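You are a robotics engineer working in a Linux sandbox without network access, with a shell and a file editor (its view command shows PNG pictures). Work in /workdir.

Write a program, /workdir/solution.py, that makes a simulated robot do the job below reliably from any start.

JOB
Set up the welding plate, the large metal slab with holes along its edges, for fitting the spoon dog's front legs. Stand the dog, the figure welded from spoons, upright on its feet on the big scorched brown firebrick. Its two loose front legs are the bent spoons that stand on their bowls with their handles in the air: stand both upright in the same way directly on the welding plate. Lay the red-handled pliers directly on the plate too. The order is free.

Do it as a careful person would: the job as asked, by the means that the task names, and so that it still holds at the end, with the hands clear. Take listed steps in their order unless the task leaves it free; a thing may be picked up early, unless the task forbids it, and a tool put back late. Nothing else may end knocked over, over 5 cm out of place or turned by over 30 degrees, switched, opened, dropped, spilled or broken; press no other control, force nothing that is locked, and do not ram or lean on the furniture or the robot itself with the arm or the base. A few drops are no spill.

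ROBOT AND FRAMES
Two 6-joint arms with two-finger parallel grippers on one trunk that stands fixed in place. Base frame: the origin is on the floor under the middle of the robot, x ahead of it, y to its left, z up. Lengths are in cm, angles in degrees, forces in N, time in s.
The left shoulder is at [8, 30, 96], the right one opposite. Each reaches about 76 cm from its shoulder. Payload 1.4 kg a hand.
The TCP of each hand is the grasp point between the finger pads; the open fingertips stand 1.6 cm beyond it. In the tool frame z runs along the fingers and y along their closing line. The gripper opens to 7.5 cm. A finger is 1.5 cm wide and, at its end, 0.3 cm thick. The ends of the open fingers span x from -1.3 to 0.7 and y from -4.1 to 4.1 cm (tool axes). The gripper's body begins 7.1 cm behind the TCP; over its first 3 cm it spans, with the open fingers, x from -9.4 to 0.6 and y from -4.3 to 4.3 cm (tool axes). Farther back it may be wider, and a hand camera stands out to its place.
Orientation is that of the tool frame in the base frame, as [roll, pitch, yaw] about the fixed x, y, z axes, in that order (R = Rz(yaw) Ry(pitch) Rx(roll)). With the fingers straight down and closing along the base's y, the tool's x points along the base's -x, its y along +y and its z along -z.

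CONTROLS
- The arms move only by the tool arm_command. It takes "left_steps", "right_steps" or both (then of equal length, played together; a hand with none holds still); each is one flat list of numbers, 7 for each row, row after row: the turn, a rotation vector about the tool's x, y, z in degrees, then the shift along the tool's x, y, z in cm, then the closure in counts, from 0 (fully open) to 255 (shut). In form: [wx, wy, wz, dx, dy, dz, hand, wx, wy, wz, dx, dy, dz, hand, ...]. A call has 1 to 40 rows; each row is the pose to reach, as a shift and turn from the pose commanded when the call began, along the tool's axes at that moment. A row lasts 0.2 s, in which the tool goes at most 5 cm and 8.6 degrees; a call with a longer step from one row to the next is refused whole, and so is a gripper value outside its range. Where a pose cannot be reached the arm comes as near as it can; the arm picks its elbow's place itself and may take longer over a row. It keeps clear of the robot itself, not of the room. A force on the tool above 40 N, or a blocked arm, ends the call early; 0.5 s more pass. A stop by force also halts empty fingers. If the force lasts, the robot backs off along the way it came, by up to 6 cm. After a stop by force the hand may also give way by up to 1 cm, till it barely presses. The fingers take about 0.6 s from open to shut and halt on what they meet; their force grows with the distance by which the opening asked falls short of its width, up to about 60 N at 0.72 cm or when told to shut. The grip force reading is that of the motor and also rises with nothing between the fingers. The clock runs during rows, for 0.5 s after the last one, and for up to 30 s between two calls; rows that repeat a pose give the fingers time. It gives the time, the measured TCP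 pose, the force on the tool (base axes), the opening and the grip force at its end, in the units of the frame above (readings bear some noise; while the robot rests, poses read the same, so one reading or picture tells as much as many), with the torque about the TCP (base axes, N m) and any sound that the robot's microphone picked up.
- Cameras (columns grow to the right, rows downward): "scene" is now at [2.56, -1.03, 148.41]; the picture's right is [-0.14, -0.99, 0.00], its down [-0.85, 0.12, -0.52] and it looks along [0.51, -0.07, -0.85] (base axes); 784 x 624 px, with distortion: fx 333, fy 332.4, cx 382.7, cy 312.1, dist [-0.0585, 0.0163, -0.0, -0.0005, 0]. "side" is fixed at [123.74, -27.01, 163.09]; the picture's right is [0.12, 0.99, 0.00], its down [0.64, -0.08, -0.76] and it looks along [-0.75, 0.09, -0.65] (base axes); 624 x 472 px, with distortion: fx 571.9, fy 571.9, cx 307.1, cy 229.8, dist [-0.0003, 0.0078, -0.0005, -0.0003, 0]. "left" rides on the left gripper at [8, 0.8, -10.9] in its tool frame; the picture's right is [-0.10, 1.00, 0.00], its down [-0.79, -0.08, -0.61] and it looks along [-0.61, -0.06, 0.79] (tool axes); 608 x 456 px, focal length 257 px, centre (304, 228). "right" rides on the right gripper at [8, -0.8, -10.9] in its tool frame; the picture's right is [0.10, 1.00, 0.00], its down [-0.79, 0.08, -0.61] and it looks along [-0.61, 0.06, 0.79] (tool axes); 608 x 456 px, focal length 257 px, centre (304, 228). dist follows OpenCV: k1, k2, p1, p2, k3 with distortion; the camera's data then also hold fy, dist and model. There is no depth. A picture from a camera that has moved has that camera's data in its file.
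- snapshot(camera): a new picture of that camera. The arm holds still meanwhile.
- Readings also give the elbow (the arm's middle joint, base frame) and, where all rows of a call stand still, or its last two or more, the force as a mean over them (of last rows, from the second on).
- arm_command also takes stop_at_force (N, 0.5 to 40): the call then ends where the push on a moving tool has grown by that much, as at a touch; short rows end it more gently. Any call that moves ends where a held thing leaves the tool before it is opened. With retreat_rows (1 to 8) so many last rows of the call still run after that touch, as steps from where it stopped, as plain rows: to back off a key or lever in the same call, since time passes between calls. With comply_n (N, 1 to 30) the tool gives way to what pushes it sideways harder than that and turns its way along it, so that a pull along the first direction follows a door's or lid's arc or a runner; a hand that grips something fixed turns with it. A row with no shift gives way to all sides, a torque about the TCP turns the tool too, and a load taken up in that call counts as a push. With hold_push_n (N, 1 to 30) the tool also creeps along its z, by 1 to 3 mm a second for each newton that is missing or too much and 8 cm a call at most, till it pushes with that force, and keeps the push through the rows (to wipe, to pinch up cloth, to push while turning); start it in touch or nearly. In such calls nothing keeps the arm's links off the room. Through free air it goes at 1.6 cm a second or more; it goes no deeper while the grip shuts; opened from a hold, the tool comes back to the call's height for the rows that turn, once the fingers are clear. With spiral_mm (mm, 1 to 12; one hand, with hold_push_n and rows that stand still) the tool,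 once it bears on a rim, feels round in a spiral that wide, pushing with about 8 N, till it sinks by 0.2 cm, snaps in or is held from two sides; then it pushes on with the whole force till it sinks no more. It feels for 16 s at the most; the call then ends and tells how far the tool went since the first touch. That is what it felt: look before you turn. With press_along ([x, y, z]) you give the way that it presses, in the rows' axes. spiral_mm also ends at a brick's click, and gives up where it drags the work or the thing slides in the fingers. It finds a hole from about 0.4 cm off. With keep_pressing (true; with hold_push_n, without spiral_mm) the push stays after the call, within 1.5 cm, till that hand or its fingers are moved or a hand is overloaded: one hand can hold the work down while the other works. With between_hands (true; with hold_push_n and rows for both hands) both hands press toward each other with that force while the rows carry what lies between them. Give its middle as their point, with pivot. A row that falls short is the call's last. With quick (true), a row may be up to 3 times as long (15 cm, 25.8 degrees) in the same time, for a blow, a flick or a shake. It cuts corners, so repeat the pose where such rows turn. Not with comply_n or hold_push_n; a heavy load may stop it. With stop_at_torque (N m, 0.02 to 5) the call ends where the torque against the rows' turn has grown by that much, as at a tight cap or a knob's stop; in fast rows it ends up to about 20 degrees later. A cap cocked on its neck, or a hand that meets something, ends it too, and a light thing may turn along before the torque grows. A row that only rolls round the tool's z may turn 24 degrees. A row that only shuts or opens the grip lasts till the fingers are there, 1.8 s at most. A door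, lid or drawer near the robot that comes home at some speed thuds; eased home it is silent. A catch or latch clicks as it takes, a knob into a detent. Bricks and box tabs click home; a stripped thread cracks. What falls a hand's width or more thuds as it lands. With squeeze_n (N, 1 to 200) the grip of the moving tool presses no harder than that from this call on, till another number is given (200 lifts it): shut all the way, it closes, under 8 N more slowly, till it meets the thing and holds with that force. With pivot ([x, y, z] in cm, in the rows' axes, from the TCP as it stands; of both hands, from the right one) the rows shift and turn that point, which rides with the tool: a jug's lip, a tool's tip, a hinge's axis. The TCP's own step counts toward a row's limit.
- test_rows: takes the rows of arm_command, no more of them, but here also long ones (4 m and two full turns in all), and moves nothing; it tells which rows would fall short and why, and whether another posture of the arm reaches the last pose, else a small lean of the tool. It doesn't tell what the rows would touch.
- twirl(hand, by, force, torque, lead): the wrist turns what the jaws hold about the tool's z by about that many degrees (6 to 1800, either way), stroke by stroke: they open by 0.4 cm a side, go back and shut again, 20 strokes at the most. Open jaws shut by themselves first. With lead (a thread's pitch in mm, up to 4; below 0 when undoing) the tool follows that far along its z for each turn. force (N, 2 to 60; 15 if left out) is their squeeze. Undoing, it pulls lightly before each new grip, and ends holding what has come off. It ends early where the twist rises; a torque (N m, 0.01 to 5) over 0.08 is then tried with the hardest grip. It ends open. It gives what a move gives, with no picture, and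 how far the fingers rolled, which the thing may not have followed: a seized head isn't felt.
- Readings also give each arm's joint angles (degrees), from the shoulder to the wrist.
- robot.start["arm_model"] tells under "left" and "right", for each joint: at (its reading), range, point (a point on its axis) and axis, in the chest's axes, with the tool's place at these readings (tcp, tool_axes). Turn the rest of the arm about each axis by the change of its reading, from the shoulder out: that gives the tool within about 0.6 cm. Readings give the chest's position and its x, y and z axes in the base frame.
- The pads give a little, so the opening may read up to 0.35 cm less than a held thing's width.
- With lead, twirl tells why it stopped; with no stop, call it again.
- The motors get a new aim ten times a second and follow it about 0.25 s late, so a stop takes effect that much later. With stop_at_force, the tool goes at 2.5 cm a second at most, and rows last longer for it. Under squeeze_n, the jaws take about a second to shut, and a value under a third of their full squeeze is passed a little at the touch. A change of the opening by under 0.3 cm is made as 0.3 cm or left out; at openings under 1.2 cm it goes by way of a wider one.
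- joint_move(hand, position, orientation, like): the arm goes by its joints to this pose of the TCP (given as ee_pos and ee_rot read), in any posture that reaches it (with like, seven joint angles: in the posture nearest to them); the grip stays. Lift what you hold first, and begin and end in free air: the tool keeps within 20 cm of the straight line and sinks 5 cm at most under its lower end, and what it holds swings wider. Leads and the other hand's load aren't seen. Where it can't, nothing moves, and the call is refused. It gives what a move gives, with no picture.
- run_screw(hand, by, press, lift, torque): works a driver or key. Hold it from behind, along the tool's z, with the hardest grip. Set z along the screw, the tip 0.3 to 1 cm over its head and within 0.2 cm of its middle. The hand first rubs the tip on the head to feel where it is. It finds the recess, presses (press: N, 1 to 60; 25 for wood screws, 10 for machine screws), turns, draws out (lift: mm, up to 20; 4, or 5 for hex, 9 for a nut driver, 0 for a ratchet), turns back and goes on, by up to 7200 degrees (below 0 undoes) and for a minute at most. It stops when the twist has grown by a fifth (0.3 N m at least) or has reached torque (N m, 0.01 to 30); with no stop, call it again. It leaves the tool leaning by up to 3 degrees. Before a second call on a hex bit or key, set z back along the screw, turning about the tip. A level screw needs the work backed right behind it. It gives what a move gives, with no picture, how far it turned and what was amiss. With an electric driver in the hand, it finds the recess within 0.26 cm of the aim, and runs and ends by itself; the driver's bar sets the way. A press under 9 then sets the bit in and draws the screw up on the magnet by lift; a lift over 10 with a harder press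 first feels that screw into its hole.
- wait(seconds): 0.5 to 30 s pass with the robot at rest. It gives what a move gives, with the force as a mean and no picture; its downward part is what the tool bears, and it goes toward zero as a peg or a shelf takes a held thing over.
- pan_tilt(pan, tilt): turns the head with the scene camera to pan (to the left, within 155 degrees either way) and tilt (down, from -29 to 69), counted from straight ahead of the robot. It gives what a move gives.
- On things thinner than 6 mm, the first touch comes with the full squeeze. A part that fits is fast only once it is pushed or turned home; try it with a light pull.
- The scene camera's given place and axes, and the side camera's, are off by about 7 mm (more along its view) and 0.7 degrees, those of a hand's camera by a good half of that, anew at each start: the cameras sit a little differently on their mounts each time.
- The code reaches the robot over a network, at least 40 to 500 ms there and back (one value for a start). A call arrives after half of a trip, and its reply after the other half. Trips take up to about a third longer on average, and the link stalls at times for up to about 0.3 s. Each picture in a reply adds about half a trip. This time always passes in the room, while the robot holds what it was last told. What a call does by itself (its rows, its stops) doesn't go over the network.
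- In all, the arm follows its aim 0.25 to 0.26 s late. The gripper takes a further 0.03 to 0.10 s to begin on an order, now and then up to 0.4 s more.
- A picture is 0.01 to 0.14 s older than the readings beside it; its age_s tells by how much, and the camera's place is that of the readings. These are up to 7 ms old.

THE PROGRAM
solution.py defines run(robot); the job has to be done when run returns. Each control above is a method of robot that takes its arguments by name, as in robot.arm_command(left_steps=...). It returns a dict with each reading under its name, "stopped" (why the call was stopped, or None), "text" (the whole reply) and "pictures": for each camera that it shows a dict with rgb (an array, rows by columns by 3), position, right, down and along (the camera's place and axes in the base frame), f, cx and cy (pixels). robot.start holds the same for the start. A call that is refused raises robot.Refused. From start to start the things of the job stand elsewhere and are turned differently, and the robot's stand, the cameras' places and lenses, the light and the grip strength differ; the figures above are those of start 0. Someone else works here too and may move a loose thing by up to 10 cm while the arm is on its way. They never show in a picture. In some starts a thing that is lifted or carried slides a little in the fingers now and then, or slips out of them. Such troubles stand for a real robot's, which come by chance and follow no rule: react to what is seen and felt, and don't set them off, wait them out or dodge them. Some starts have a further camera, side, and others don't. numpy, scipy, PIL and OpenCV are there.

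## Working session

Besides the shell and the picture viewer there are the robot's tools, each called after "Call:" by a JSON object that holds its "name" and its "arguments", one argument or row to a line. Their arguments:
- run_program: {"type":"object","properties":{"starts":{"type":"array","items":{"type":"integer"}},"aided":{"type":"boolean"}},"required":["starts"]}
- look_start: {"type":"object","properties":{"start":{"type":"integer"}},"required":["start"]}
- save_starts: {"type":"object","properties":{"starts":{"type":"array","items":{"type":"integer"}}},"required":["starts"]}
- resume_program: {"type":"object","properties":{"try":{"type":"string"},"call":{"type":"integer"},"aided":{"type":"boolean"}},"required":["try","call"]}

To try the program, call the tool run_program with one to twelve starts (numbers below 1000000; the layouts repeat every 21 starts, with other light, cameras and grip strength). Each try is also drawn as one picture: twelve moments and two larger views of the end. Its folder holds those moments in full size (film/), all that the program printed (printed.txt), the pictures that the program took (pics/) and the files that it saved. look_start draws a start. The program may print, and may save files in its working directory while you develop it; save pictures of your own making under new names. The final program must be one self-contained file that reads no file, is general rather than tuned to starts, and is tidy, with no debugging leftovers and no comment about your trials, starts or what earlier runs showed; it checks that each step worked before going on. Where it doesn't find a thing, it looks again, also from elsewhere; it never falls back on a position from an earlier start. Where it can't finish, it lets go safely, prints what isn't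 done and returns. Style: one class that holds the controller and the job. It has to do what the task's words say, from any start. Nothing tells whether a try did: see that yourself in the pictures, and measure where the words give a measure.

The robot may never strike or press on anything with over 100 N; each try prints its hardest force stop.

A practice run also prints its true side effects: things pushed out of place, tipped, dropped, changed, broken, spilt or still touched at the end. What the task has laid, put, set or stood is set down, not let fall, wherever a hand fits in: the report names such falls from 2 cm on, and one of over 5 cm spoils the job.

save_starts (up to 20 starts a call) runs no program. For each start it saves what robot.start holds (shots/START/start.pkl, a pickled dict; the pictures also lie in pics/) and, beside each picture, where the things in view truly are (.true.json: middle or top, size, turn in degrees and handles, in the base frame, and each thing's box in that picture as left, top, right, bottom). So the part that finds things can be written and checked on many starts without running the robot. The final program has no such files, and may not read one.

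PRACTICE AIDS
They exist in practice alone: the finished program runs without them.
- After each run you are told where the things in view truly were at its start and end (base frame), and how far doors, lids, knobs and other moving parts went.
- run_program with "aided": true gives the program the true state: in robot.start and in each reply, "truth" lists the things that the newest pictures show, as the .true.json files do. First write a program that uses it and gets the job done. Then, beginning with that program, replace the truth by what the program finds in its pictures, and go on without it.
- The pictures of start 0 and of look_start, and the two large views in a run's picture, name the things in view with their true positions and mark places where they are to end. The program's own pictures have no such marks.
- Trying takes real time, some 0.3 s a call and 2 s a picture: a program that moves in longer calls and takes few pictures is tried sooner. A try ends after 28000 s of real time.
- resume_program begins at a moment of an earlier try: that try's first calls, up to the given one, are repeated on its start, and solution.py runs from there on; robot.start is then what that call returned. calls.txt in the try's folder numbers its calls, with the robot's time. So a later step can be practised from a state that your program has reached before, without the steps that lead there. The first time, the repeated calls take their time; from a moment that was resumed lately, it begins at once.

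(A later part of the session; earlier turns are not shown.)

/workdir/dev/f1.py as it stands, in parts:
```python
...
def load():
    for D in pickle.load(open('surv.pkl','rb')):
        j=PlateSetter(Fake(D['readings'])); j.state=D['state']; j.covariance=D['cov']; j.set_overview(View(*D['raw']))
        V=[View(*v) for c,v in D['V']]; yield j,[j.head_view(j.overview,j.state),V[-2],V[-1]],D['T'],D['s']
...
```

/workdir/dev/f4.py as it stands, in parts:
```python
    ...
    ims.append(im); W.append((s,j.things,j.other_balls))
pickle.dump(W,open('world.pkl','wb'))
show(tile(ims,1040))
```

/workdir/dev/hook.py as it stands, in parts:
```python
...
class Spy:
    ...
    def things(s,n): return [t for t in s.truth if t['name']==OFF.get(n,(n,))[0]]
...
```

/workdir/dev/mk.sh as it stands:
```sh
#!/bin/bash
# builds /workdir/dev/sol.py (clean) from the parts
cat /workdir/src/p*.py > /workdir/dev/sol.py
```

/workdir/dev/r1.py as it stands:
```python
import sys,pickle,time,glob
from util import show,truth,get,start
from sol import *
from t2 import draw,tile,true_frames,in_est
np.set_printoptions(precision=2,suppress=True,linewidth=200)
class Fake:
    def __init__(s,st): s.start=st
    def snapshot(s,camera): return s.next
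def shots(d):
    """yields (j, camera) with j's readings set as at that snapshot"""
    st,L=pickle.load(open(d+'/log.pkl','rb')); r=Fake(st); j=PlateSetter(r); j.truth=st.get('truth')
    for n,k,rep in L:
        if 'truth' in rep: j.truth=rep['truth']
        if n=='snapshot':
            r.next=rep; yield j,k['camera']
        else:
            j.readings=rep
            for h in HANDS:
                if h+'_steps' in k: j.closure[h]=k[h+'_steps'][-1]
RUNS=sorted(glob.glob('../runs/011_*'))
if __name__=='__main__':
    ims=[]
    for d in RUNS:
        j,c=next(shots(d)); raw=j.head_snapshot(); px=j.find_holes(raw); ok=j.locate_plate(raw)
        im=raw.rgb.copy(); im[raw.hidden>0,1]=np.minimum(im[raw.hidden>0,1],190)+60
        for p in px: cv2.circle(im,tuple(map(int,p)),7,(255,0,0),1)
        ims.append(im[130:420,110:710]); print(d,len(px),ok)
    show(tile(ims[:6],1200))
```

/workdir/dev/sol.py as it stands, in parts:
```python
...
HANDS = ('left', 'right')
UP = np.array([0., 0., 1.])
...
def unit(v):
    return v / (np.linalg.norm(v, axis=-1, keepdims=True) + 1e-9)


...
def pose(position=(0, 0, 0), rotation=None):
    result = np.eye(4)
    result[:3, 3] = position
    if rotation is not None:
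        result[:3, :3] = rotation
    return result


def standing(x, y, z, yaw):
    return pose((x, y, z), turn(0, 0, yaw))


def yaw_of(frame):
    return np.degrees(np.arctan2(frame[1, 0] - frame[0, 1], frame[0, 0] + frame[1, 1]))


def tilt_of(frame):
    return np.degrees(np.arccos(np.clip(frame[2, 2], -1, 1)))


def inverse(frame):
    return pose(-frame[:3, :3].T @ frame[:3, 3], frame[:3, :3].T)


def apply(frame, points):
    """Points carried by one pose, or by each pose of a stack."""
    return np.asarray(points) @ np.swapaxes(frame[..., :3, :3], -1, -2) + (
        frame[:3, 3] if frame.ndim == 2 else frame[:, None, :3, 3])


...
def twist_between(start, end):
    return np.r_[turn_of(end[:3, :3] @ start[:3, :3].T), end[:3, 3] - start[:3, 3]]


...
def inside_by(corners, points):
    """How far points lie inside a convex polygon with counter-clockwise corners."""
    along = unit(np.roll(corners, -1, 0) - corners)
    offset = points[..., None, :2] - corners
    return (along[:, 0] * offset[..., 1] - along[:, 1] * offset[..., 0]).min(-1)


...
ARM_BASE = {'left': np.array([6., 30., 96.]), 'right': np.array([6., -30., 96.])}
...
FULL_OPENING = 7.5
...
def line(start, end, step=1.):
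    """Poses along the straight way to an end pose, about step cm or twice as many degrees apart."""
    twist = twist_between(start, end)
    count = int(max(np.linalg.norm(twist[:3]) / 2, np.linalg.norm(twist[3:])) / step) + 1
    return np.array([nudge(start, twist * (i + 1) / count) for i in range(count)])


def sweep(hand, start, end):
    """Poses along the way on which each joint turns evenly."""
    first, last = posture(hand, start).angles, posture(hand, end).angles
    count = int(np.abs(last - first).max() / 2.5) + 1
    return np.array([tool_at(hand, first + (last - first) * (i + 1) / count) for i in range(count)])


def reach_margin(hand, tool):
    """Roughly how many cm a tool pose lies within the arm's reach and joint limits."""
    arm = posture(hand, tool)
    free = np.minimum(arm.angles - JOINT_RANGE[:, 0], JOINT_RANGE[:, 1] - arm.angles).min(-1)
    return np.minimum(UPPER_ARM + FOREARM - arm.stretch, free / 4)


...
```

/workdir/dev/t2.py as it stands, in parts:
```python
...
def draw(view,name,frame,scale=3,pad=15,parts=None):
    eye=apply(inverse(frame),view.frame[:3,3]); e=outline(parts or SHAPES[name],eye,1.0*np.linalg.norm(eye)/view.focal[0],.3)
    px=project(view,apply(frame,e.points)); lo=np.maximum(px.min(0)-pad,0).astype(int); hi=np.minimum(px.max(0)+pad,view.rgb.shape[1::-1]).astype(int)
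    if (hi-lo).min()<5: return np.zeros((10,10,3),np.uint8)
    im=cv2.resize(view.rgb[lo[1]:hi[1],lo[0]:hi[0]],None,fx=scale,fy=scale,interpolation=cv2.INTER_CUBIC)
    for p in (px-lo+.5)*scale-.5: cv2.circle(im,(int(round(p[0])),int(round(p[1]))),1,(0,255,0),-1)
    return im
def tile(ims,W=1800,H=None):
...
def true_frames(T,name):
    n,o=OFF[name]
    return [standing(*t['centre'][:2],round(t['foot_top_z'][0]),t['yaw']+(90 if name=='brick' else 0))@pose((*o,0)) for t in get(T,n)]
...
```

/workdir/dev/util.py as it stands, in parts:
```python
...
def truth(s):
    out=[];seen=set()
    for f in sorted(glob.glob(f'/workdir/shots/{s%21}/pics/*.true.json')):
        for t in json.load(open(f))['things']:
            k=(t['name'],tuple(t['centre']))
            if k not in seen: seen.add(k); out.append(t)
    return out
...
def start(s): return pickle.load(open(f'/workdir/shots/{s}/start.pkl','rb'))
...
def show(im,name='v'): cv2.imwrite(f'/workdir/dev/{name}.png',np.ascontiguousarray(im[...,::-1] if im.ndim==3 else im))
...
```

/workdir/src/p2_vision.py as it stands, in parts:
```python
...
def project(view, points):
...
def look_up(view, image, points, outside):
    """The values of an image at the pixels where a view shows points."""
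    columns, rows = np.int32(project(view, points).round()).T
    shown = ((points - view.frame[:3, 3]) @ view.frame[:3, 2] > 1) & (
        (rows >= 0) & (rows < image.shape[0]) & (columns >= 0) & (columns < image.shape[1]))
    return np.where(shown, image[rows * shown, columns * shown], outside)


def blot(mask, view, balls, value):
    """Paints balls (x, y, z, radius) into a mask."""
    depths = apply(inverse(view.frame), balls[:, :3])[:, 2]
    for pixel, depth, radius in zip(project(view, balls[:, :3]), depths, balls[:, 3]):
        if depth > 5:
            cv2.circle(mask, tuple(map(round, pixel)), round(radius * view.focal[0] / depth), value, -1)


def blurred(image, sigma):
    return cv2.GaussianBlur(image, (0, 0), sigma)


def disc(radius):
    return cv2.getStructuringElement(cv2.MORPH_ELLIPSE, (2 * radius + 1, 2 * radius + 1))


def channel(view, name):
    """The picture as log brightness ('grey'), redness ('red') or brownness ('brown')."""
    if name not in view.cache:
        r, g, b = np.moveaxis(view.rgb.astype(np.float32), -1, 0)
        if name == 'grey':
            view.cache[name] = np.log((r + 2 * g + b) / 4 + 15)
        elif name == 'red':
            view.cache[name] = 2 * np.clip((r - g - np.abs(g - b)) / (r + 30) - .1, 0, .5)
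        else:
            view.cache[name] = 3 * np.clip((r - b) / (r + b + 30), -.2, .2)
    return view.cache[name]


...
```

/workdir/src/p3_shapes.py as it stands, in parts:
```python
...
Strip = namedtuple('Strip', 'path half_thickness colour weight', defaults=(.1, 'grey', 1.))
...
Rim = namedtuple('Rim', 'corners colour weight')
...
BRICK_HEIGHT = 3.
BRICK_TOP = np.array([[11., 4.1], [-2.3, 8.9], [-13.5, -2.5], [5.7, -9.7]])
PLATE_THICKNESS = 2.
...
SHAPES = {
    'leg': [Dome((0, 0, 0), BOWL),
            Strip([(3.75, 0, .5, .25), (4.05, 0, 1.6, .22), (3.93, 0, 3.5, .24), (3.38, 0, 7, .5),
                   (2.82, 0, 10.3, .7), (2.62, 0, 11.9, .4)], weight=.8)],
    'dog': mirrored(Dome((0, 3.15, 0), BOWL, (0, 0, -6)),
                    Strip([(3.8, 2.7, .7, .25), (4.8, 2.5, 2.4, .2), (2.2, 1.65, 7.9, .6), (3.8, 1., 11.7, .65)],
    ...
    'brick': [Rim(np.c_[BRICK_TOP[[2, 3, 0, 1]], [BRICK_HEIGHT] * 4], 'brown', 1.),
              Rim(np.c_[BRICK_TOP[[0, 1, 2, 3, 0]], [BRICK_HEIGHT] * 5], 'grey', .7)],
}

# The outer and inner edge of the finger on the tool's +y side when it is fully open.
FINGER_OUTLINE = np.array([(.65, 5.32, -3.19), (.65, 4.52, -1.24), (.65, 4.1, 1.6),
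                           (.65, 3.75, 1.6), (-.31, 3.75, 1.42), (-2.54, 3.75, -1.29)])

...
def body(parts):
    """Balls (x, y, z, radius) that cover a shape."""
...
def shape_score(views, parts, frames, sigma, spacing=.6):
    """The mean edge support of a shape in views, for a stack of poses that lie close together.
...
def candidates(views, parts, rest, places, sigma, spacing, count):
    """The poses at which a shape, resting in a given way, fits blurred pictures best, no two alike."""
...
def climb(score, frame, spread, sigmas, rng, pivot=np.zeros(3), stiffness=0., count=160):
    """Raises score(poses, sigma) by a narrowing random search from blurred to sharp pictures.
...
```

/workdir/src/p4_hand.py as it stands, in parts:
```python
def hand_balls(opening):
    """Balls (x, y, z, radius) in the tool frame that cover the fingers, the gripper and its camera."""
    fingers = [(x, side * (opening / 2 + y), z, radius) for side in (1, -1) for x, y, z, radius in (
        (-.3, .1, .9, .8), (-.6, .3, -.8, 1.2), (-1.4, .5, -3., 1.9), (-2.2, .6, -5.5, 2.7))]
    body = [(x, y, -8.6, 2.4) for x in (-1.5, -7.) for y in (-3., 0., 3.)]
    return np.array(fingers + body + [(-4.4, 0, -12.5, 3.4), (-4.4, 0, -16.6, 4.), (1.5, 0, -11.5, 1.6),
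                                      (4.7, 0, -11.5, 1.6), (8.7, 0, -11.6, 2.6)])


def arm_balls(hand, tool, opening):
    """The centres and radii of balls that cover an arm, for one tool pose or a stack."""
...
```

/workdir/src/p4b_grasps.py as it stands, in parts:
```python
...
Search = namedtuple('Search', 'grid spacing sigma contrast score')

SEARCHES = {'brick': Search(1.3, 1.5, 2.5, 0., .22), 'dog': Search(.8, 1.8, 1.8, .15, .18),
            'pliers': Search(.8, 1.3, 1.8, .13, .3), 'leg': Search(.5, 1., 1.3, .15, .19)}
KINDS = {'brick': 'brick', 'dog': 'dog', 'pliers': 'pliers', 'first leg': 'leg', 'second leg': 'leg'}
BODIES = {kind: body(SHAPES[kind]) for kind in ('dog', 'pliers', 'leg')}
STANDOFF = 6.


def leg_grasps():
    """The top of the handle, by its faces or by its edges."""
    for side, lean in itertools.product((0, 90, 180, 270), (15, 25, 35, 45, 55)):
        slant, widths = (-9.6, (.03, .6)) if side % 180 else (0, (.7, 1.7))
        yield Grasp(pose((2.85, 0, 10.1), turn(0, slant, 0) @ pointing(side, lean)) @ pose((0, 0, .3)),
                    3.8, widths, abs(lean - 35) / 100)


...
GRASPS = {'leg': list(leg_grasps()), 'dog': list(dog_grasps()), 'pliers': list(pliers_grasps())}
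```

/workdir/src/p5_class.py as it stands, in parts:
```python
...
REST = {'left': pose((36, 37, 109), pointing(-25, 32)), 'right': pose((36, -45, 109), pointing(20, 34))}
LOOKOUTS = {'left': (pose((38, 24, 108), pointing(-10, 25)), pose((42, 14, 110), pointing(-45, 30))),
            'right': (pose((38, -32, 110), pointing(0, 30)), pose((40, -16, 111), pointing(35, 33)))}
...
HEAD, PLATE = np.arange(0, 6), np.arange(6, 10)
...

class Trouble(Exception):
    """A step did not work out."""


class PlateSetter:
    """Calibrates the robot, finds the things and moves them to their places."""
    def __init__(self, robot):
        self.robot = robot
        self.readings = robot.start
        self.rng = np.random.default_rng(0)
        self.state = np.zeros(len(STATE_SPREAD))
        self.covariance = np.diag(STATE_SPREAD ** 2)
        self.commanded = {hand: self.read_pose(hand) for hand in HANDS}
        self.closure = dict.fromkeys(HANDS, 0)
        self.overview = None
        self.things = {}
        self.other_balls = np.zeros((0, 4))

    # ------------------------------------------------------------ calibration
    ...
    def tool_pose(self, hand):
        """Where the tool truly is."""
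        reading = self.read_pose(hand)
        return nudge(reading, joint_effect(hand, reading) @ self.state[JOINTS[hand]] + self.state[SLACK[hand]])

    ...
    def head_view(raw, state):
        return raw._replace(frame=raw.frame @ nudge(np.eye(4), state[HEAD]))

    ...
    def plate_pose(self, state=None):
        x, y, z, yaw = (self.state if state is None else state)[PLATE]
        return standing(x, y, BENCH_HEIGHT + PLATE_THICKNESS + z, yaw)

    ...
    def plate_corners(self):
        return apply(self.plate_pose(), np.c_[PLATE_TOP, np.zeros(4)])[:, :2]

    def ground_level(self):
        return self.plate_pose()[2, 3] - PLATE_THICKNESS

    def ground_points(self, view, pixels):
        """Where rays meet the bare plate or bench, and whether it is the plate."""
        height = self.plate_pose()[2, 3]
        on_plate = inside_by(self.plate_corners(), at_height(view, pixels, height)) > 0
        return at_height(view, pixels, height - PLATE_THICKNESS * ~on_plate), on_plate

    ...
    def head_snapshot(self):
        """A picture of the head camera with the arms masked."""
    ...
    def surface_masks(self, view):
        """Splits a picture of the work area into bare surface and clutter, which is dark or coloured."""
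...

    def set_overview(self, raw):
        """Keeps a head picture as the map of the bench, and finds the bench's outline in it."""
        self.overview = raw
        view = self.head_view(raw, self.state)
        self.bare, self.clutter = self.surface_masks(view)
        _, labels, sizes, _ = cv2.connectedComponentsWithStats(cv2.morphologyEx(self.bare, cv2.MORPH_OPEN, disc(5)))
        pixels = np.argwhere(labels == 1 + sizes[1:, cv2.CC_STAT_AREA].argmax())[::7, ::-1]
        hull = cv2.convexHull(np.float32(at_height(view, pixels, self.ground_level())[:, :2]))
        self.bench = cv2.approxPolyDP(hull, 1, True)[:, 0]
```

```bash
cd /workdir; python3 - <<'E'
import re
def sub(f,a,b):
    s=open(f).read(); assert a in s,(f,a); open(f,'w').write(s.replace(a,b,1))
sub('src/p2_vision.py','''"""The picture as log brightness ('grey'), redness ('red') or brownness ('brown')."""''','''"""The picture as log brightness ('grey'), its negative ('dark'), redness ('red') or brownness ('brown')."""''')
sub('src/p2_vision.py','''        if name == 'grey':
            view.cache[name] = np.log((r + 2 * g + b) / 4 + 15)
''','''        if name == 'grey':
            view.cache[name] = np.log((r + 2 * g + b) / 4 + 15)
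        elif name == 'dark':
            view.cache[name] = -channel(view, 'grey')
''')
sub('src/p3_shapes.py',''''grey', .7)],
}''',''''grey', .7)],
    'clamp': [Strip([(1., 0, 3.6, 1.), (-6.4, 0, 7.2, 1.)], .45, 'dark'),
              Strip([(.1, 0, .55, 1.), (-8.25, 0, .6, 1.)], .45, 'dark'),
              Strip([(1., 0, 3.6, 1.), (8., 0, 3., 1.)], .45, weight=.1),
              *(Rim([(x, -.7, z), (x, .7, z)], 'dark', 2.) for x, z in ((-6.7, 7.5), (-8.55, .9)))],
}''')
s=open('src/p4b_grasps.py').read()
a=s.index('SEARCHES = '); b=s.index('def leg_grasps')
s=s[:a]+'''SEARCHES = {'brick': Search(1.3, 1.5, 2.5, 0., .22), 'dog': Search(.8, 1.8, 1.8, .15, .18),
            'pliers': Search(.8, 1.3, 1.8, .13, .3), 'clamp': Search(1., 1.5, 2.2, .2, .33),
            'leg': Search(.5, 1., 1.3, .15, .19)}
KINDS = {'brick': 'brick', 'dog': 'dog', 'pliers': 'pliers', 'clamp': 'clamp', 'first leg': 'leg', 'second leg': 'leg'}
BODIES = {kind: body(parts) for kind, parts in SHAPES.items() if kind != 'brick'}
# The points that have to lie over a support: all that is low, and for the dog also its middle.
FOOTPRINTS = {kind: balls[balls[:, 2] < 1, :3][::2] for kind, balls in BODIES.items()}
FOOTPRINTS['dog'] = np.vstack([FOOTPRINTS['dog'], (-6, 0, 0)])
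STANDOFF = 7.
LIFT = 3.


'''+s[b:]
open('src/p4b_grasps.py','w').write(s)
s=open('src/p5_class.py').read()
a=s.index('    def set_overview')
s=s[:a]+'''    def set_overview(self, raw):
        """Keeps a head picture as the map of the bench."""
        self.overview = raw
        self.bare, self.clutter = self.surface_masks(self.head_view(raw, self.state))

'''
s=s.replace('''        self.other_balls = np.zeros((0, 4))
''','''        self.odds = np.zeros((1, 4))
        self.hold = None
''')
s=s.replace('''class Trouble(Exception):''','''RULED_OUT = 10.
Move = namedtuple('Move', 'cost name hand grasp goal')


def risk_of(gap, comfortable):
    """Nothing from a comfortable gap on, 1 where the gap closes, and ruled out beyond that."""
    return np.clip(1 - gap / comfortable, 0, 2) ** 2 + RULED_OUT * (gap < 0)


def reach_risk(hand, tool):
    return risk_of(reach_margin(hand, tool) - .3, 2.5)


def drawn_in(hand, tool, distance, rise):
    """A pose, or a stack of them, shifted toward an arm's base and upward."""
    result = tool.copy()
    result[..., :3, 3] += distance * unit((ARM_BASE[hand] - tool[..., :3, 3]) * [1, 1, 0]) + rise * UP
    return result


class Trouble(Exception):''')
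open('src/p5_class.py','w').write(s)
E
cat > src/p6_survey.py <<'E'
    # ------------------------------------------------------------ finding the things

    def slabs(self):
        """The outline and height of the bench's part in reach, of the plate and of the brick."""
        plate = self.plate_corners()
        front = plate[:, 0].min() - 2
        slabs = {'bench': (np.array([[front, -65], [80, -65], [80, 52], [front, 52]]), self.ground_level()),
                 'plate': (plate, self.plate_pose()[2, 3])}
        if 'brick' in self.things:
            top = apply(self.things['brick'], np.c_[BRICK_TOP, [BRICK_HEIGHT] * 4])
            slabs['brick'] = top[:, :2], top[0, 2]
        return slabs

    def grounded(self, places):
        """Places at the height of what lies beneath them."""
        heights = np.full(len(places), self.ground_level())
        for corners, top in self.slabs().values():
            heights[inside_by(corners, places) > 0] = top
        return np.c_[places[:, :2], heights]

    def balls_of(self, name):
        balls = BODIES[KINDS[name]]
        return np.c_[apply(self.things[name], balls[:, :3]), balls[:, 3]]

    def balls_apart_from(self, *names):
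        return np.vstack([self.balls_of(name) for name in self.things if name not in (*names, 'brick')]
                         + [np.zeros(4)])

    def fit(self, kind, views, frame, spread=(0, 0, 6, .6, .6, 0), sigmas=(1.6, 1.), count=60):
        """The score and pose of the best fit near a pose; the spread is in base axes."""
        origin = pose(frame[:3, 3])
        rest = inverse(origin) @ frame
        score, found = climb(lambda frames, sigma: shape_score(views, SHAPES[kind], frames @ rest, sigma),
                             origin, spread, sigmas, self.rng, count=count)
        return score, found @ rest

    def search(self, name, views, around=None):
        """The best fit of a thing near a pose or anywhere in reach, apart from the other things."""
        kind, head = KINDS[name], views[0]
        how = SEARCHES[kind]
        places = np.mgrid[25:80:how.grid, -65:52:how.grid].reshape(2, -1).T
        if around is not None:
            places = places[np.linalg.norm(places - around[:2, 3], axis=1) < 13]
        places = self.grounded(places[inside_by(self.slabs()['bench'][0], places) > 0])
        grey = channel(head, 'grey')
        contrast = np.sqrt(blurred((blurred(grey, .8) - blurred(grey, 5)) ** 2, head.focal[0] / 65))
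        places = places[look_up(head, contrast, places, 0) >= how.contrast]
        taken = cKDTree(self.balls_apart_from(name)[:, :3])
        places = places[taken.query(places)[0] > 1.5]
        starts = [] if around is None else [around]
        if len(places):
            starts += candidates(views if kind == 'leg' else [head], SHAPES[kind], np.eye(4), places,
                                 how.sigma, how.spacing, 8 if starts else 24)
        fits = [self.fit(kind, views, start) for start in starts]
        fits = [(score, frame) for score, frame in fits if taken.query(frame[:3, 3])[0] > 1.5]
        return max(fits, key=lambda entry: entry[0], default=(0, None))

    def find(self, name, views):
        """Finds a thing anew, first near where it was last known to be."""
        kind, last = KINDS[name], self.things.pop(name, None)
        score, frame = (0, None) if last is None else self.search(name, views, last)
        if score < SEARCHES[kind].score:
            score, frame = self.search(name, views)
        self.note('found', name, score, frame)
        if score >= SEARCHES[kind].score:
            self.things[name] = self.fit(kind, views, frame, (0, 0, 1.5, .15, .15, 0), (.9,), 120)[1]

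    def map_odds(self, head):
        """Marks where other odds and ends lie around."""
        mask = self.clutter.copy()
        blot(mask, head, self.balls_apart_from() + [0, 0, 0, .9], 0)
        for name, (corners, top) in list(self.slabs().items())[1:]:
            depth, blur = (BRICK_HEIGHT, 5) if name == 'brick' else (PLATE_THICKNESS, 3)
            rims = np.int32(project(head, np.vstack([np.c_[corners, [z] * 4] for z in (top, top - depth)])).round())
            sides = cv2.fillConvexPoly(np.zeros_like(mask), cv2.convexHull(rims), 1)
            if name == 'plate':
                cv2.fillConvexPoly(sides, rims[:4], 0)
            mask[cv2.dilate(sides, disc(blur)) > 0] = 0
        pixels = np.argwhere(cv2.morphologyEx(mask, cv2.MORPH_OPEN, np.ones((2, 2), np.uint8)))[:, ::-1]
        points = np.unique(np.round(self.ground_points(head, pixels)[0] * [2, 2, 10]), axis=0) / [2, 2, 10]
        points = np.vstack([points[inside_by(self.slabs()['bench'][0], points) > 0] + .4 * UP, np.zeros(3)])
        self.odds = np.c_[points, np.full(len(points), .2)]

    def hand_views(self, *hands):
        """The views of those hand cameras that could be calibrated."""
        return [view for view, matched in map(self.hand_look, hands) if matched]

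    def survey(self):
        """Brings the hands to rest and finds everything anew, from further places if need be."""
        for hand in HANDS:
            self.travel(hand, REST[hand])
        self.set_overview(self.head_snapshot())
        views = self.hand_views(*HANDS)
        views.insert(0, self.head_view(self.overview, self.state))
        for name in KINDS:
            self.find(name, views)
        for lookouts in zip(*LOOKOUTS.values()):
            missing = [name for name in KINDS if name not in self.things]
            if missing:
                for hand, lookout in zip(HANDS, lookouts):
                    if self.arm_risk(hand, lookout) < 1:
                        self.travel(hand, lookout)
                        views += self.hand_views(hand)
                        self.travel(hand, REST[hand])
                for name in missing:
                    self.find(name, views)
        self.map_odds(views[0])

    def note(self, *what):
        pass

E
cat > src/p7_plan.py <<'E'
    # ------------------------------------------------------------ planning

    def crowding(self, centres, radii, obstacles, floor=0., room=4.):
        """The risk that balls touch an obstacle, the odds and ends or a slab that is higher than a
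        floor. The centres may be a stack of sets; the floor may differ from ball to ball."""
        risk = 0
        for balls, comfortable in ((obstacles, room), (self.odds, room / 3)):
            distances, nearest = cKDTree(balls[:, :3]).query(centres, distance_upper_bound=comfortable + 6)
            risk += risk_of((distances - np.r_[balls[:, 3], 0][nearest] - radii).min(-1), comfortable)
        for corners, top in self.slabs().values():
            gaps = np.maximum(-inside_by(corners, centres), centres[..., 2] - top) - radii
            risk += risk_of(np.where(top > floor + .5, gaps, np.inf).min(-1), 2)
        return risk

    def arm_risk(self, hand, tool, opening=FULL_OPENING, working_on=None, floor=0., load=None):
        """The risk of a tool pose, or of each in a stack. The arm may come close to the thing that
        it works on, and its fingers to that thing's floor. A load is that thing's pose in the tool."""
        other = HANDS[hand == 'left']
        centres, radii = arm_balls(hand, tool, opening)
        if load is not None:
            balls = BODIES[KINDS[working_on]]
            centres = np.concatenate([centres, apply(tool @ load, balls[:, :3])], -2)
            radii = np.r_[radii, balls[:, 3]]
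        obstacles = np.vstack([self.balls_apart_from(working_on),
                               np.c_[arm_balls(other, self.tool_pose(other), FULL_OPENING)]])
        floors = np.where(np.arange(len(radii)) < FINGER_BALLS, floor, 0)
        return reach_risk(hand, tool) + self.crowding(centres, radii, obstacles, floors)

    def grasp_risk(self, name, hand, grasp, frame):
        """The risk of coming to a thing at a pose, or of leaving it there, and of lifting it."""
        tool = frame @ grasp.frame
        risks = [self.arm_risk(hand, tool @ pose((0, 0, -back)), grasp.opening, name, frame[..., 2, 3:])
                 for back in (0, STANDOFF / 2, STANDOFF)]
        return np.max(risks, 0) + reach_risk(hand, drawn_in(hand, tool, 1, LIFT)) / 2

    def route(self, hand, start, end, opening, working_on=None, load=None):
        """The cost and the poses of the safest way between two tool poses; a load stays upright."""
        routes = []
        for rise, radius in itertools.product((0, 3, 6, 10), (80, 54, 48, 42, 36)):
            height = max(start[2, 3], end[2, 3]) + rise
            first, last = (drawn_in(hand, tool, max(np.linalg.norm((tool[:3, 3] - ARM_BASE[hand])[:2]) - radius, 0),
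                                    height - tool[2, 3]) for tool in (start, end))
            across = sweep(hand, first, last) if load is None else line(first, last, 1.5)
            path = np.concatenate([line(start, first, 1.5), across, line(last, end, 1.5)])
            risks = self.arm_risk(hand, path, opening, working_on, load=load)
            blocked = risks >= RULED_OUT
            routes.append((risks[~blocked].sum() / 10 + len(path) / 100 + RULED_OUT * blocked[3:].sum(), path))
        return min(routes, key=lambda entry: entry[0])

    def spots(self, name, support, step=1.5, turn_step=10):
        """Free upright poses for a thing on a slab, and how little each one is to be liked."""
        kind = KINDS[name]
        corners, top = self.slabs()[support]
        places = np.mgrid[25:80:step, -65:52:step].reshape(2, -1).T
        places = places[inside_by(corners, places) > 1]
        frames = np.repeat([standing(0, 0, top, yaw) for yaw in range(0, 360, turn_step)], len(places), 0)
        frames[:, :2, 3] = np.tile(places, (360 // turn_step, 1))
        costs = 2 * risk_of(inside_by(corners, apply(frames, FOOTPRINTS[kind])).min(-1) - 1, 3)
        frames, costs = frames[costs < RULED_OUT], costs[costs < RULED_OUT]
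        balls = BODIES[kind][::3]
        costs += self.crowding(apply(frames, balls[:, :3]), balls[:, 3] + .7, self.balls_apart_from(name), top, 8)
        return frames[costs < RULED_OUT], costs[costs < RULED_OUT]

    def goal_choices(self, name, hand, grasp, goals, costs, count):
        """The best few goals for a thing that is held in a given way, each with its cost."""
        turning = np.abs(np.angle((goals[:, 0, 0] + 1j * goals[:, 1, 0]) / complex(*self.things[name][:2, 0])))
        rough = costs + turning / 10
        best = np.argsort(rough + reach_risk(hand, goals @ grasp.frame))[:400]
        totals = rough[best] + self.grasp_risk(name, hand, grasp, goals[best])
        return [(totals[i], goals[best[i]]) for i in np.argsort(totals)[:count] if totals[i] < RULED_OUT]

    def best_move(self, name, goals, costs):
        """The safest way for one arm to take a thing to one of some goals, or None."""
        frame, moves = self.things[name], []
        for hand, grasp in itertools.product(HANDS, GRASPS[KINDS[name]]):
            taking = grasp.cost + self.grasp_risk(name, hand, grasp, frame)
            if taking < RULED_OUT and len(goals):
                moves += [Move(taking + cost, name, hand, grasp, goal)
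                          for cost, goal in self.goal_choices(name, hand, grasp, goals, costs, 2)]
        checked = []
        for move in sorted(moves, key=lambda move: move.cost):
            if len(checked) < 5:
                hand, grasp = move.hand, move.grasp
                ends = [drawn_in(hand, place @ grasp.frame, 1, LIFT) for place in (frame, move.goal)]
                cost = (self.route(hand, REST[hand], frame @ grasp.frame @ pose((0, 0, -STANDOFF)), grasp.opening)[0]
                        + self.route(hand, *ends, grasp.widths[1], name, inverse(grasp.frame))[0])
                if cost < RULED_OUT:
                    checked.append(move._replace(cost=move.cost + cost))
        return min(checked, key=lambda move: move.cost, default=None)

    def stopovers(self, name, goals, costs):
        """Spots to put a thing down on the way, with the cost of going on from there to a goal."""
        spots, own = (np.concatenate(part) for part in zip(*(self.spots(name, slab, 2, 20) for slab in ('plate', 'bench'))))
        onward = np.full(len(spots), np.inf)
        for hand, grasp in itertools.product(HANDS, GRASPS[KINDS[name]]):
            placing = grasp.cost + (costs + reach_risk(hand, goals @ grasp.frame)).min(initial=np.inf)
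            if placing < RULED_OUT:
                onward = np.minimum(onward, placing + reach_risk(hand, spots @ grasp.frame))
        total = own + onward + (spots[:, 2, 3] < self.ground_level() + 1)
        return spots[total < RULED_OUT], total[total < RULED_OUT]

E
git -C /workdir status 2>/dev/null | head -1; mv src/p7_motion.py src/p8_motion.py; sed -i 's/^def hand_balls(opening):/FINGER_BALLS = 8\n\n\ndef hand_balls(opening):/' src/p4_hand.py; dev/mk.sh; cd dev; export OMP_NUM_THREADS=1 OPENBLAS_NUM_THREADS=1
cat > f6.py <<'E'
from f1 import *
ims=[]; W=[]
for j,views,T,s in load():
    t=time.time(); out=[]; j.note=lambda *a:out.append('%s %.2f %.1fs'%(a[1][:3],a[2],time.time()-t))
    for n in KINDS: j.find(n,views)
    t1=time.time(); j.map_odds(views[0]); t2=time.time()
    err=[min(np.linalg.norm((F-G)[:2,3])+abs(twist_between(F,G)[2])/10 for G in T.get(KINDS[n],[j.plate_pose()@standing(-12.2,34.9,-2,-90)])) for n,F in j.things.items()]
    print(s[-4:],np.array(err),out,len(j.odds))
    im=np.zeros((60*4,130*4,3),np.uint8)+40; px=lambda p:np.int32(np.c_[(65-p[:,1])*4,(85-p[:,0])*4])
    for c,top in j.slabs().values(): cv2.polylines(im,[px(c)],True,(255,255,255))
    B=np.vstack([j.odds,j.balls_apart_from()]); B=B[np.argsort(B[:,2])]
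    col=cv2.applyColorMap(np.uint8(np.clip((B[:,2]-85)*25,0,255))[None],cv2.COLORMAP_JET)[0,:,::-1]
    for p,c in zip(px(B),col): cv2.circle(im,tuple(map(int,p)),1,tuple(map(int,c)),-1)
    ims.append(im); W.append((s,j.things,j.odds))
pickle.dump(W,open('world.pkl','wb'))
show(tile(ims,1040))
E
python3 f6.py
```

```text
art1 [0.08 0.17 0.51 0.41 0.35] ['bri 0.32 3.2s', 'dog 0.25 10.6s', 'pli 0.51 15.6s', 'cla 0.18 18.8s', 'fir 0.37 26.6s', 'sec 0.22 34.6s'] 1480
rt11 [0.07 0.12 0.25 0.23 0.32] ['bri 0.30 3.0s', 'dog 0.28 9.9s', 'pli 0.48 15.1s', 'cla 0.12 18.1s', 'fir 0.38 25.7s', 'sec 0.27 33.4s'] 1421
rt12 [0.3  0.23 0.43 0.45 0.37] ['bri 0.33 3.5s', 'dog 0.29 11.0s', 'pli 0.50 16.5s', 'cla 0.22 19.6s', 'fir 0.37 27.9s', 'sec 0.34 35.7s'] 1477
rt20 [0.14 0.19 0.43 0.39 0.66] ['bri 0.35 3.7s', 'dog 0.31 10.7s', 'pli 0.54 15.9s', 'cla 0.19 19.2s', 'fir 0.42 28.3s', 'sec 0.31 37.1s'] 1721
rt27 [0.15 0.23 0.46 0.49 0.63] ['bri 0.33 3.5s', 'dog 0.29 10.7s', 'pli 0.51 16.1s', 'cla 0.22 19.5s', 'fir 0.34 28.7s', 'sec 0.25 37.6s'] 1477
art9 [0.16 0.23 0.42 0.56 0.42] ['bri 0.32 3.2s', 'dog 0.33 10.0s', 'pli 0.56 15.1s', 'cla 0.19 18.3s', 'fir 0.42 25.5s', 'sec 0.31 33.2s'] 1387
```

View /workdir/dev/v.png

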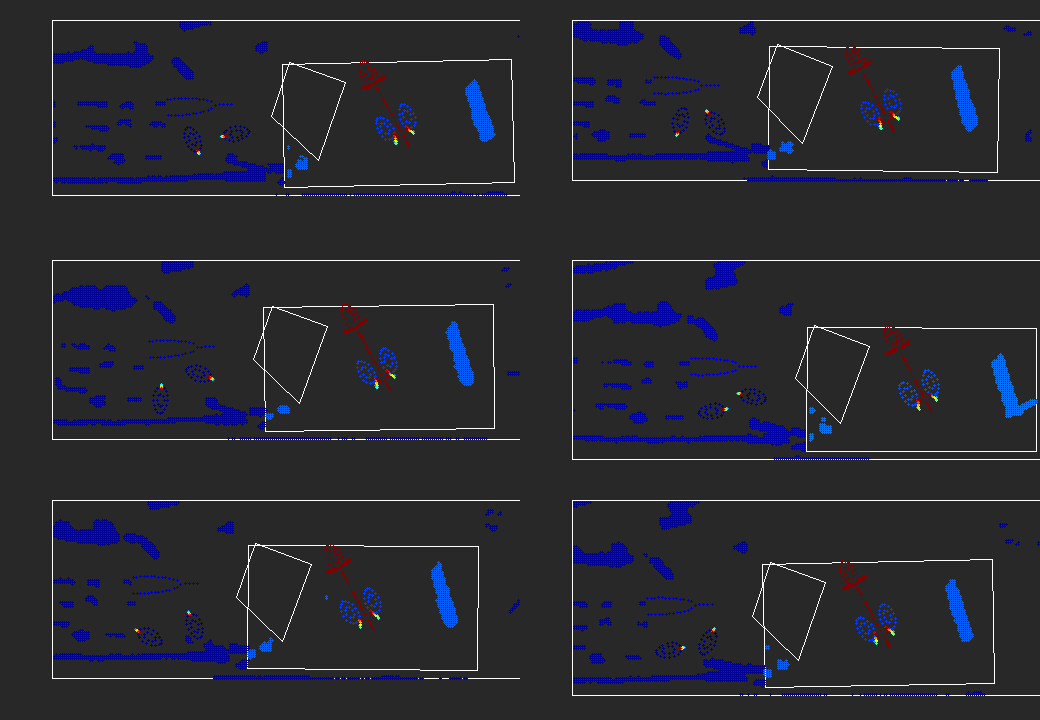

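```bash
cd /workdir/dev; export OMP_NUM_THREADS=1 OPENBLAS_NUM_THREADS=1
cat > f7.py <<'E'
from f1 import *
import sol
ims=[]
for j,views,T,s in load():
    F=j.plate_pose()@standing(-12.22,34.9,-2,-90); P=SHAPES['clamp']; Q=P[:3]+[p._replace(corners=p.corners[::-1]) for p in P[3:]]
    g=channel(views[0],'grey'); c=np.sqrt(blurred((blurred(g,.8)-blurred(g,5))**2,views[0].focal[0]/65))
    print([[round(shape_score([v],p,F[None],1.)[0],2) for v in views] for p in (P,Q,P[:2])],look_up(views[0],c,F[None,:3,3],0), j.fit('clamp',views,F)[0])
    ims+=[draw(v,None,F,3,20,P) for v in views]
show(tile(ims[:9],1200,200))
E
python3 f7.py
```

```text
[[np.float64(0.44), np.float64(0.55), np.float64(0.3)], [np.float64(0.39), np.float64(0.35), np.float64(0.43)], [np.float64(0.59), np.float64(0.57), np.float64(0.48)]] [0.22] 0.4831158094753452
[[np.float64(0.45), np.float64(0.49), np.float64(0.3)], [np.float64(0.41), np.float64(0.31), np.float64(0.48)], [np.float64(0.6), np.float64(0.52), np.float64(0.51)]] [0.23] 0.4684808260529772
[[np.float64(0.39), np.float64(0.55), np.float64(0.21)], [np.float64(0.34), np.float64(0.36), np.float64(0.34)], [np.float64(0.54), np.float64(0.58), np.float64(0.37)]] [0.23] 0.4365222110343807
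[[np.float64(0.41), np.float64(0.53), np.float64(0.21)], [np.float64(0.32), np.float64(0.37), np.float64(0.21)], [np.float64(0.52), np.float64(0.57), np.float64(0.21)]] [0.23] 0.46686344682314423
[[np.float64(0.38), np.float64(0.48), np.float64(0.23)], [np.float64(0.35), np.float64(0.29), np.float64(0.36)], [np.float64(0.52), np.float64(0.49), np.float64(0.39)]] [0.25] 0.41426554287209255
[[np.float64(0.35), np.float64(0.38), np.float64(0.03)], [np.float64(0.33), np.float64(0.18), np.float64(0.03)], [np.float64(0.49), np.float64(0.35), np.float64(0.0)]] [0.22] 0.3948423170250929
```

View /workdir/dev/v.png

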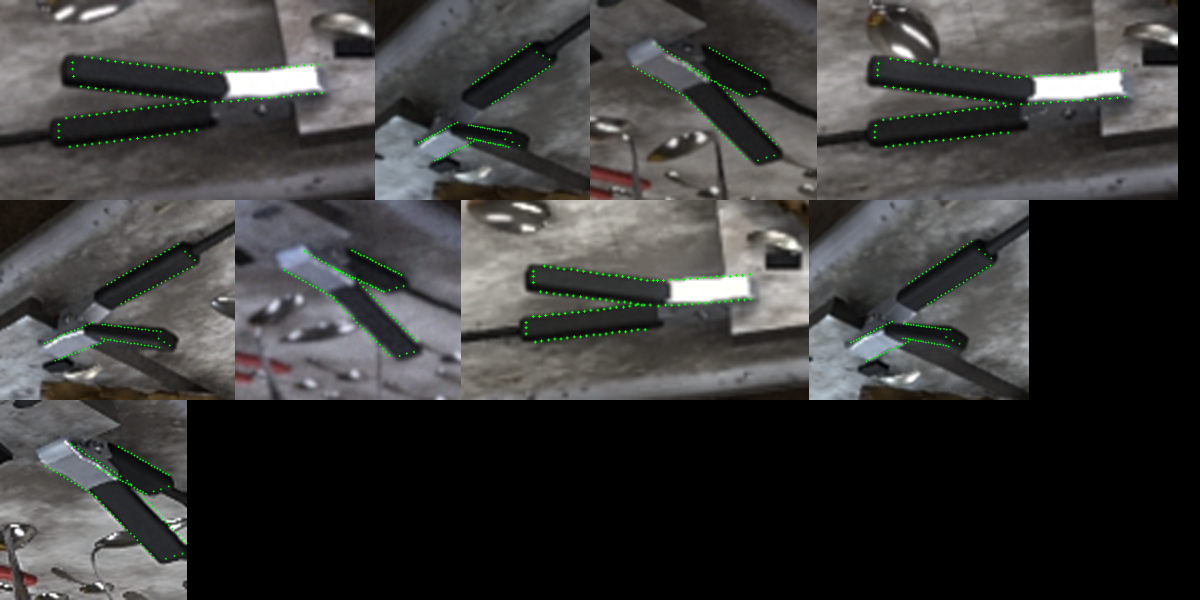

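```bash
cd /workdir; python3 - <<'E'
s=open('src/p3_shapes.py').read()
a=s.index("    'clamp': ["); b=s.index("}\n",a)
s=s[:a]+"""    'clamp': [Strip([(1., 0, 3.6, 1.), (-7., 0, 7.5, 1.)], .45, 'dark'),
              Strip([(.1, 0, .55, 1.), (-8.9, 0, .6, 1.)], .45, 'dark'),
              Strip([(1., 0, 3.6, 1.), (7., 0, 3.2, 1.)], .3, weight=.5),
              Rim([(-7.2, .7, 7.6), (-7.2, -.7, 7.6)], 'dark', 2.)],
"""+s[b:]
open('src/p3_shapes.py','w').write(s)
E
sed -i "s/'clamp': Search(1., 1.5, 2.2, .2, .33)/'clamp': Search(.8, 1.5, 2., .16, .3)/" src/p4b_grasps.py; dev/mk.sh; cd dev; export OMP_NUM_THREADS=1 OPENBLAS_NUM_THREADS=1
cat > f7.py <<'E'
from f1 import *
for j,views,T,s in load():
    F=j.plate_pose()@standing(-12.22,34.9,-2,-90); t=time.time(); sc,G=j.search('clamp',views)
    print(round(j.fit('clamp',views,F)[0],2),round(sc,2),twist_between(F,G)[2:5],round(time.time()-t,1))
E
python3 f7.py
```

```text
0.57 0.57 [ 0.4  -0.01  0.12] 3.5
0.57 0.57 [0.43 0.01 0.2 ] 3.6
0.51 0.51 [-0.33 -0.03  0.2 ] 3.3
0.5 0.5 [ 0.09 -0.01  0.11] 3.3
0.51 0.51 [0.08 0.04 0.44] 3.4
0.44 0.45 [ 0.02 -0.02  0.09] 3.3
```

```bash
cd /workdir; cat >> src/p7_plan.py <<'E'
    def in_place(self, name):
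        """Whether a thing stands wholly on the support that the job names for it."""
        if name not in self.things or SUPPORTS[name] not in self.slabs():
            return False
        frame, (corners, top) = self.things[name], self.slabs()[SUPPORTS[name]]
        return abs(frame[2, 3] - top) < .5 and inside_by(corners, apply(frame, FOOTPRINTS[KINDS[name]])).min() > 0

    def in_the_way(self, name, frames):
        """Whether a leg at a pose would stand where the arm that brings the pliers needs room."""
        if KINDS[name] != 'leg' or 'pliers' not in self.things or self.in_place('pliers'):
            return np.zeros(frames.shape[:-2], bool)
        base = min(ARM_BASE.values(), key=lambda base: np.linalg.norm(base - self.things['pliers'][:3, 3]))
        return np.linalg.norm(frames[..., :2, 3] - base[:2], axis=-1) < ARM_ZONE

    def goals(self, name):
        spots, costs = self.spots(name, SUPPORTS[name])
        free = ~self.in_the_way(name, spots - pose((1.5, 0, 0)) + pose((0, 1.5, 0)))
        return (spots[free], costs[free]) if free.any() else (spots, costs)

    def next_move(self):
        """The move to make next, straight to a goal or to a stopover; None if there is none."""
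        for name, support in SUPPORTS.items():
            if name not in self.things or support not in self.slabs() or self.attempts[name] >= MOST_ATTEMPTS:
                continue
            if self.in_place(name) and not self.in_the_way(name, self.things[name]):
                continue
            goals, costs = self.goals(name)
            moves = [self.best_move(name, goals, costs)]
            if not self.in_place(name) and (moves[0] is None or moves[0].cost > STOPOVER_COST):
                spots, onward = self.stopovers(name, goals, costs)
                moves.append(self.best_move(name, spots, onward + STOPOVER_COST))
            if any(moves):
                return min(filter(None, moves), key=lambda move: move.cost)
        return None

E
python3 - <<'E'
def sub(f,a,b):
    s=open(f).read(); assert a in s,(f,a); open(f,'w').write(s.replace(a,b,1))
sub('src/p5_class.py','RULED_OUT = 10.\n','''SUPPORTS = {'dog': 'brick', 'first leg': 'plate', 'second leg': 'plate', 'pliers': 'plate'}
MOST_ATTEMPTS = 7
ARM_ZONE = 70.
STOPOVER_COST = 2.
RULED_OUT = 10.
''')
sub('src/p5_class.py','        self.hold = None\n','        self.hold = None\n        self.attempts = dict.fromkeys(SUPPORTS, 0)\n')
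sub('src/p7_plan.py','''        free = ~self.in_the_way(name, spots - pose((1.5, 0, 0)) + pose((0, 1.5, 0)))''','''        free = ~self.in_the_way(name, spots, 2)''')
sub('src/p7_plan.py','def in_the_way(self, name, frames):','def in_the_way(self, name, frames, margin=0):')
sub('src/p7_plan.py','< ARM_ZONE\n','< ARM_ZONE + margin\n')
E
dev/mk.sh; cd dev; export OMP_NUM_THREADS=1 OPENBLAS_NUM_THREADS=1
cat > g1.py <<'E'
from f1 import *
J,_,_,_=list(load())[2]; ODDS=apply(inverse(J.plate_pose()),pickle.load(open('world.pkl','rb'))[2][2][:-1,:3])
def rd(j):
    j.readings=dict(j.readings)
    for h in HANDS: j.readings[h+'_ee_pos']=REST[h][:3,3]; j.readings[h+'_ee_rot']=Rotation.from_matrix(REST[h][:3,:3]).as_euler('xyz',degrees=True)
def world(s):
    T=truth(s); j=PlateSetter(Fake(start(0))); rd(j); j.state[PLATE[:2]]=get(T,'welding plate')[0]['centre'][:2]
    for n in ('brick','dog','pliers'): j.things[n]=true_frames(T,n)[0]
    j.things['first leg'],j.things['second leg']=sorted(true_frames(T,'leg'),key=lambda F:F[1,3])
    j.things['clamp']=j.plate_pose()@standing(-12.22,34.9,-2,-90)
    P=apply(j.plate_pose(),ODDS); P=P[cKDTree(j.balls_of('clamp')[:,:2]+[2,0]).query(P[:,:2])[0]>4]; j.odds=np.c_[P,np.full(len(P),.2)]
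    return j
def desc(j,m):
    t=m.goal@m.grasp.frame; p=j.things[m.name]@m.grasp.frame; az=lambda t:np.degrees(np.arctan2(t[1,2],t[0,2]))
    return '%s%s %.1f[%d,%d,%d y%d az%d>%d l%d r%.1f/%.1f]'%(m.name[:3],m.hand[0].upper(),m.cost,*m.goal[:3,3].round(),yaw_of(m.goal),az(p),az(t),180-tilt_of(t),reach_margin(m.hand,p),reach_margin(m.hand,t))
def play(j):
    out=[]; t=time.time()
    while True:
        m=j.next_move()
        if m is None: break
        out.append(desc(j,m)); j.things[m.name]=m.goal; j.attempts[m.name]+=1
    return ' '.join(out)+' %s %.0fs'%([n for n in SUPPORTS if not j.in_place(n)],time.time()-t)
if __name__=='__main__':
    for s in map(int,sys.argv[1:]): print(s,play(world(s)),flush=True)
E
timeout 550 python3 g1.py 0 4 9 > o0.txt & timeout 550 python3 g1.py 1 11 20 > o1.txt; wait; cat o0.txt o1.txt
```

```text
0 dogR 1.4[58,-8,90 y-130 az-58>-36 l62 r8.0/4.5] firR 1.4[61,-26,87 y100 az14>16 l55 r3.4/11.1] secL 3.0[45,-19,87 y-120 az-5>-36 l55 r11.4/3.0] secR 0.4[48,-29,87 y-120 az59>59 l45 r12.2/8.2] pliL 3.5[43,-20,87 y-90 az-68>-68 l41 r4.2/2.2] [] 21s
4 dogR 1.4[62,-8,90 y-120 az-58>-26 l62 r8.2/4.0] firR 2.9[58,-29,87 y50 az48>50 l54 r0.6/6.5] secL 3.1[49,-17,87 y-120 az-17>-36 l55 r14.8/2.4] secR 0.5[52,-46,87 y-149 az59>29 l35 r9.4/6.1] pliL 6.0[48,-18,87 y-90 az-60>-60 l42 r1.4/0.9] [] 20s
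9 dogR 3.8[54,-4,90 y-109 az-55>-13 l48 r6.8/5.1] firR 1.4[56,-23,87 y-30 az57>53 l55 r5.9/7.8] secL 2.8[39,-11,87 y-100 az-3>-23 l36 r14.8/3.1] secR 0.7[44,-32,87 y-100 az-19>-19 l45 r12.4/13.7] pliL 3.0[38,-17,87 y-100 az-60>-70 l42 r10.7/7.2] [] 45s
1 dogR 1.3[60,-14,90 y-109 az-55>-13 l48 r10.5/4.7] firR 1.0[46,-30,87 y100 az18>19 l45 r4.1/14.6] secR 1.2[61,-35,87 y-160 az24>19 l54 r4.7/11.4] pliL 4.6[53,5,85 y-100 az-68>-78 l42 r4.1/6.5] pliR 3.8[48,-50,87 y-120 az57>37 l30 r0.5/7.7] [] 24s
11 dogR 2.5[62,-4,90 y-109 az-58>-16 l62 r6.8/3.5] firL 3.0[49,-11,87 y40 az-44>-40 l45 r9.3/3.2] firR 0.4[52,-26,87 y40 az39>39 l35 r7.0/6.8] secL 2.7[51,-11,87 y160 az-15>-20 l45 r15.0/3.0] secR 0.8[50,-41,87 y130 az79>49 l45 r7.4/7.8] pliL 4.9[48,-16,87 y-100 az-60>-70 l42 r1.1/2.4] [] 26s
20 dogR 1.5[54,-14,90 y-109 az-55>-13 l48 r10.9/9.0] firR 1.0[48,-34,87 y59 az79>59 l45 r3.7/8.1] secR 1.3[40,-48,87 y-80 az3>3 l55 r3.2/13.0] pliL 3.2[38,-24,87 y-90 az-68>-68 l41 r8.9/1.2] [] 21s
```

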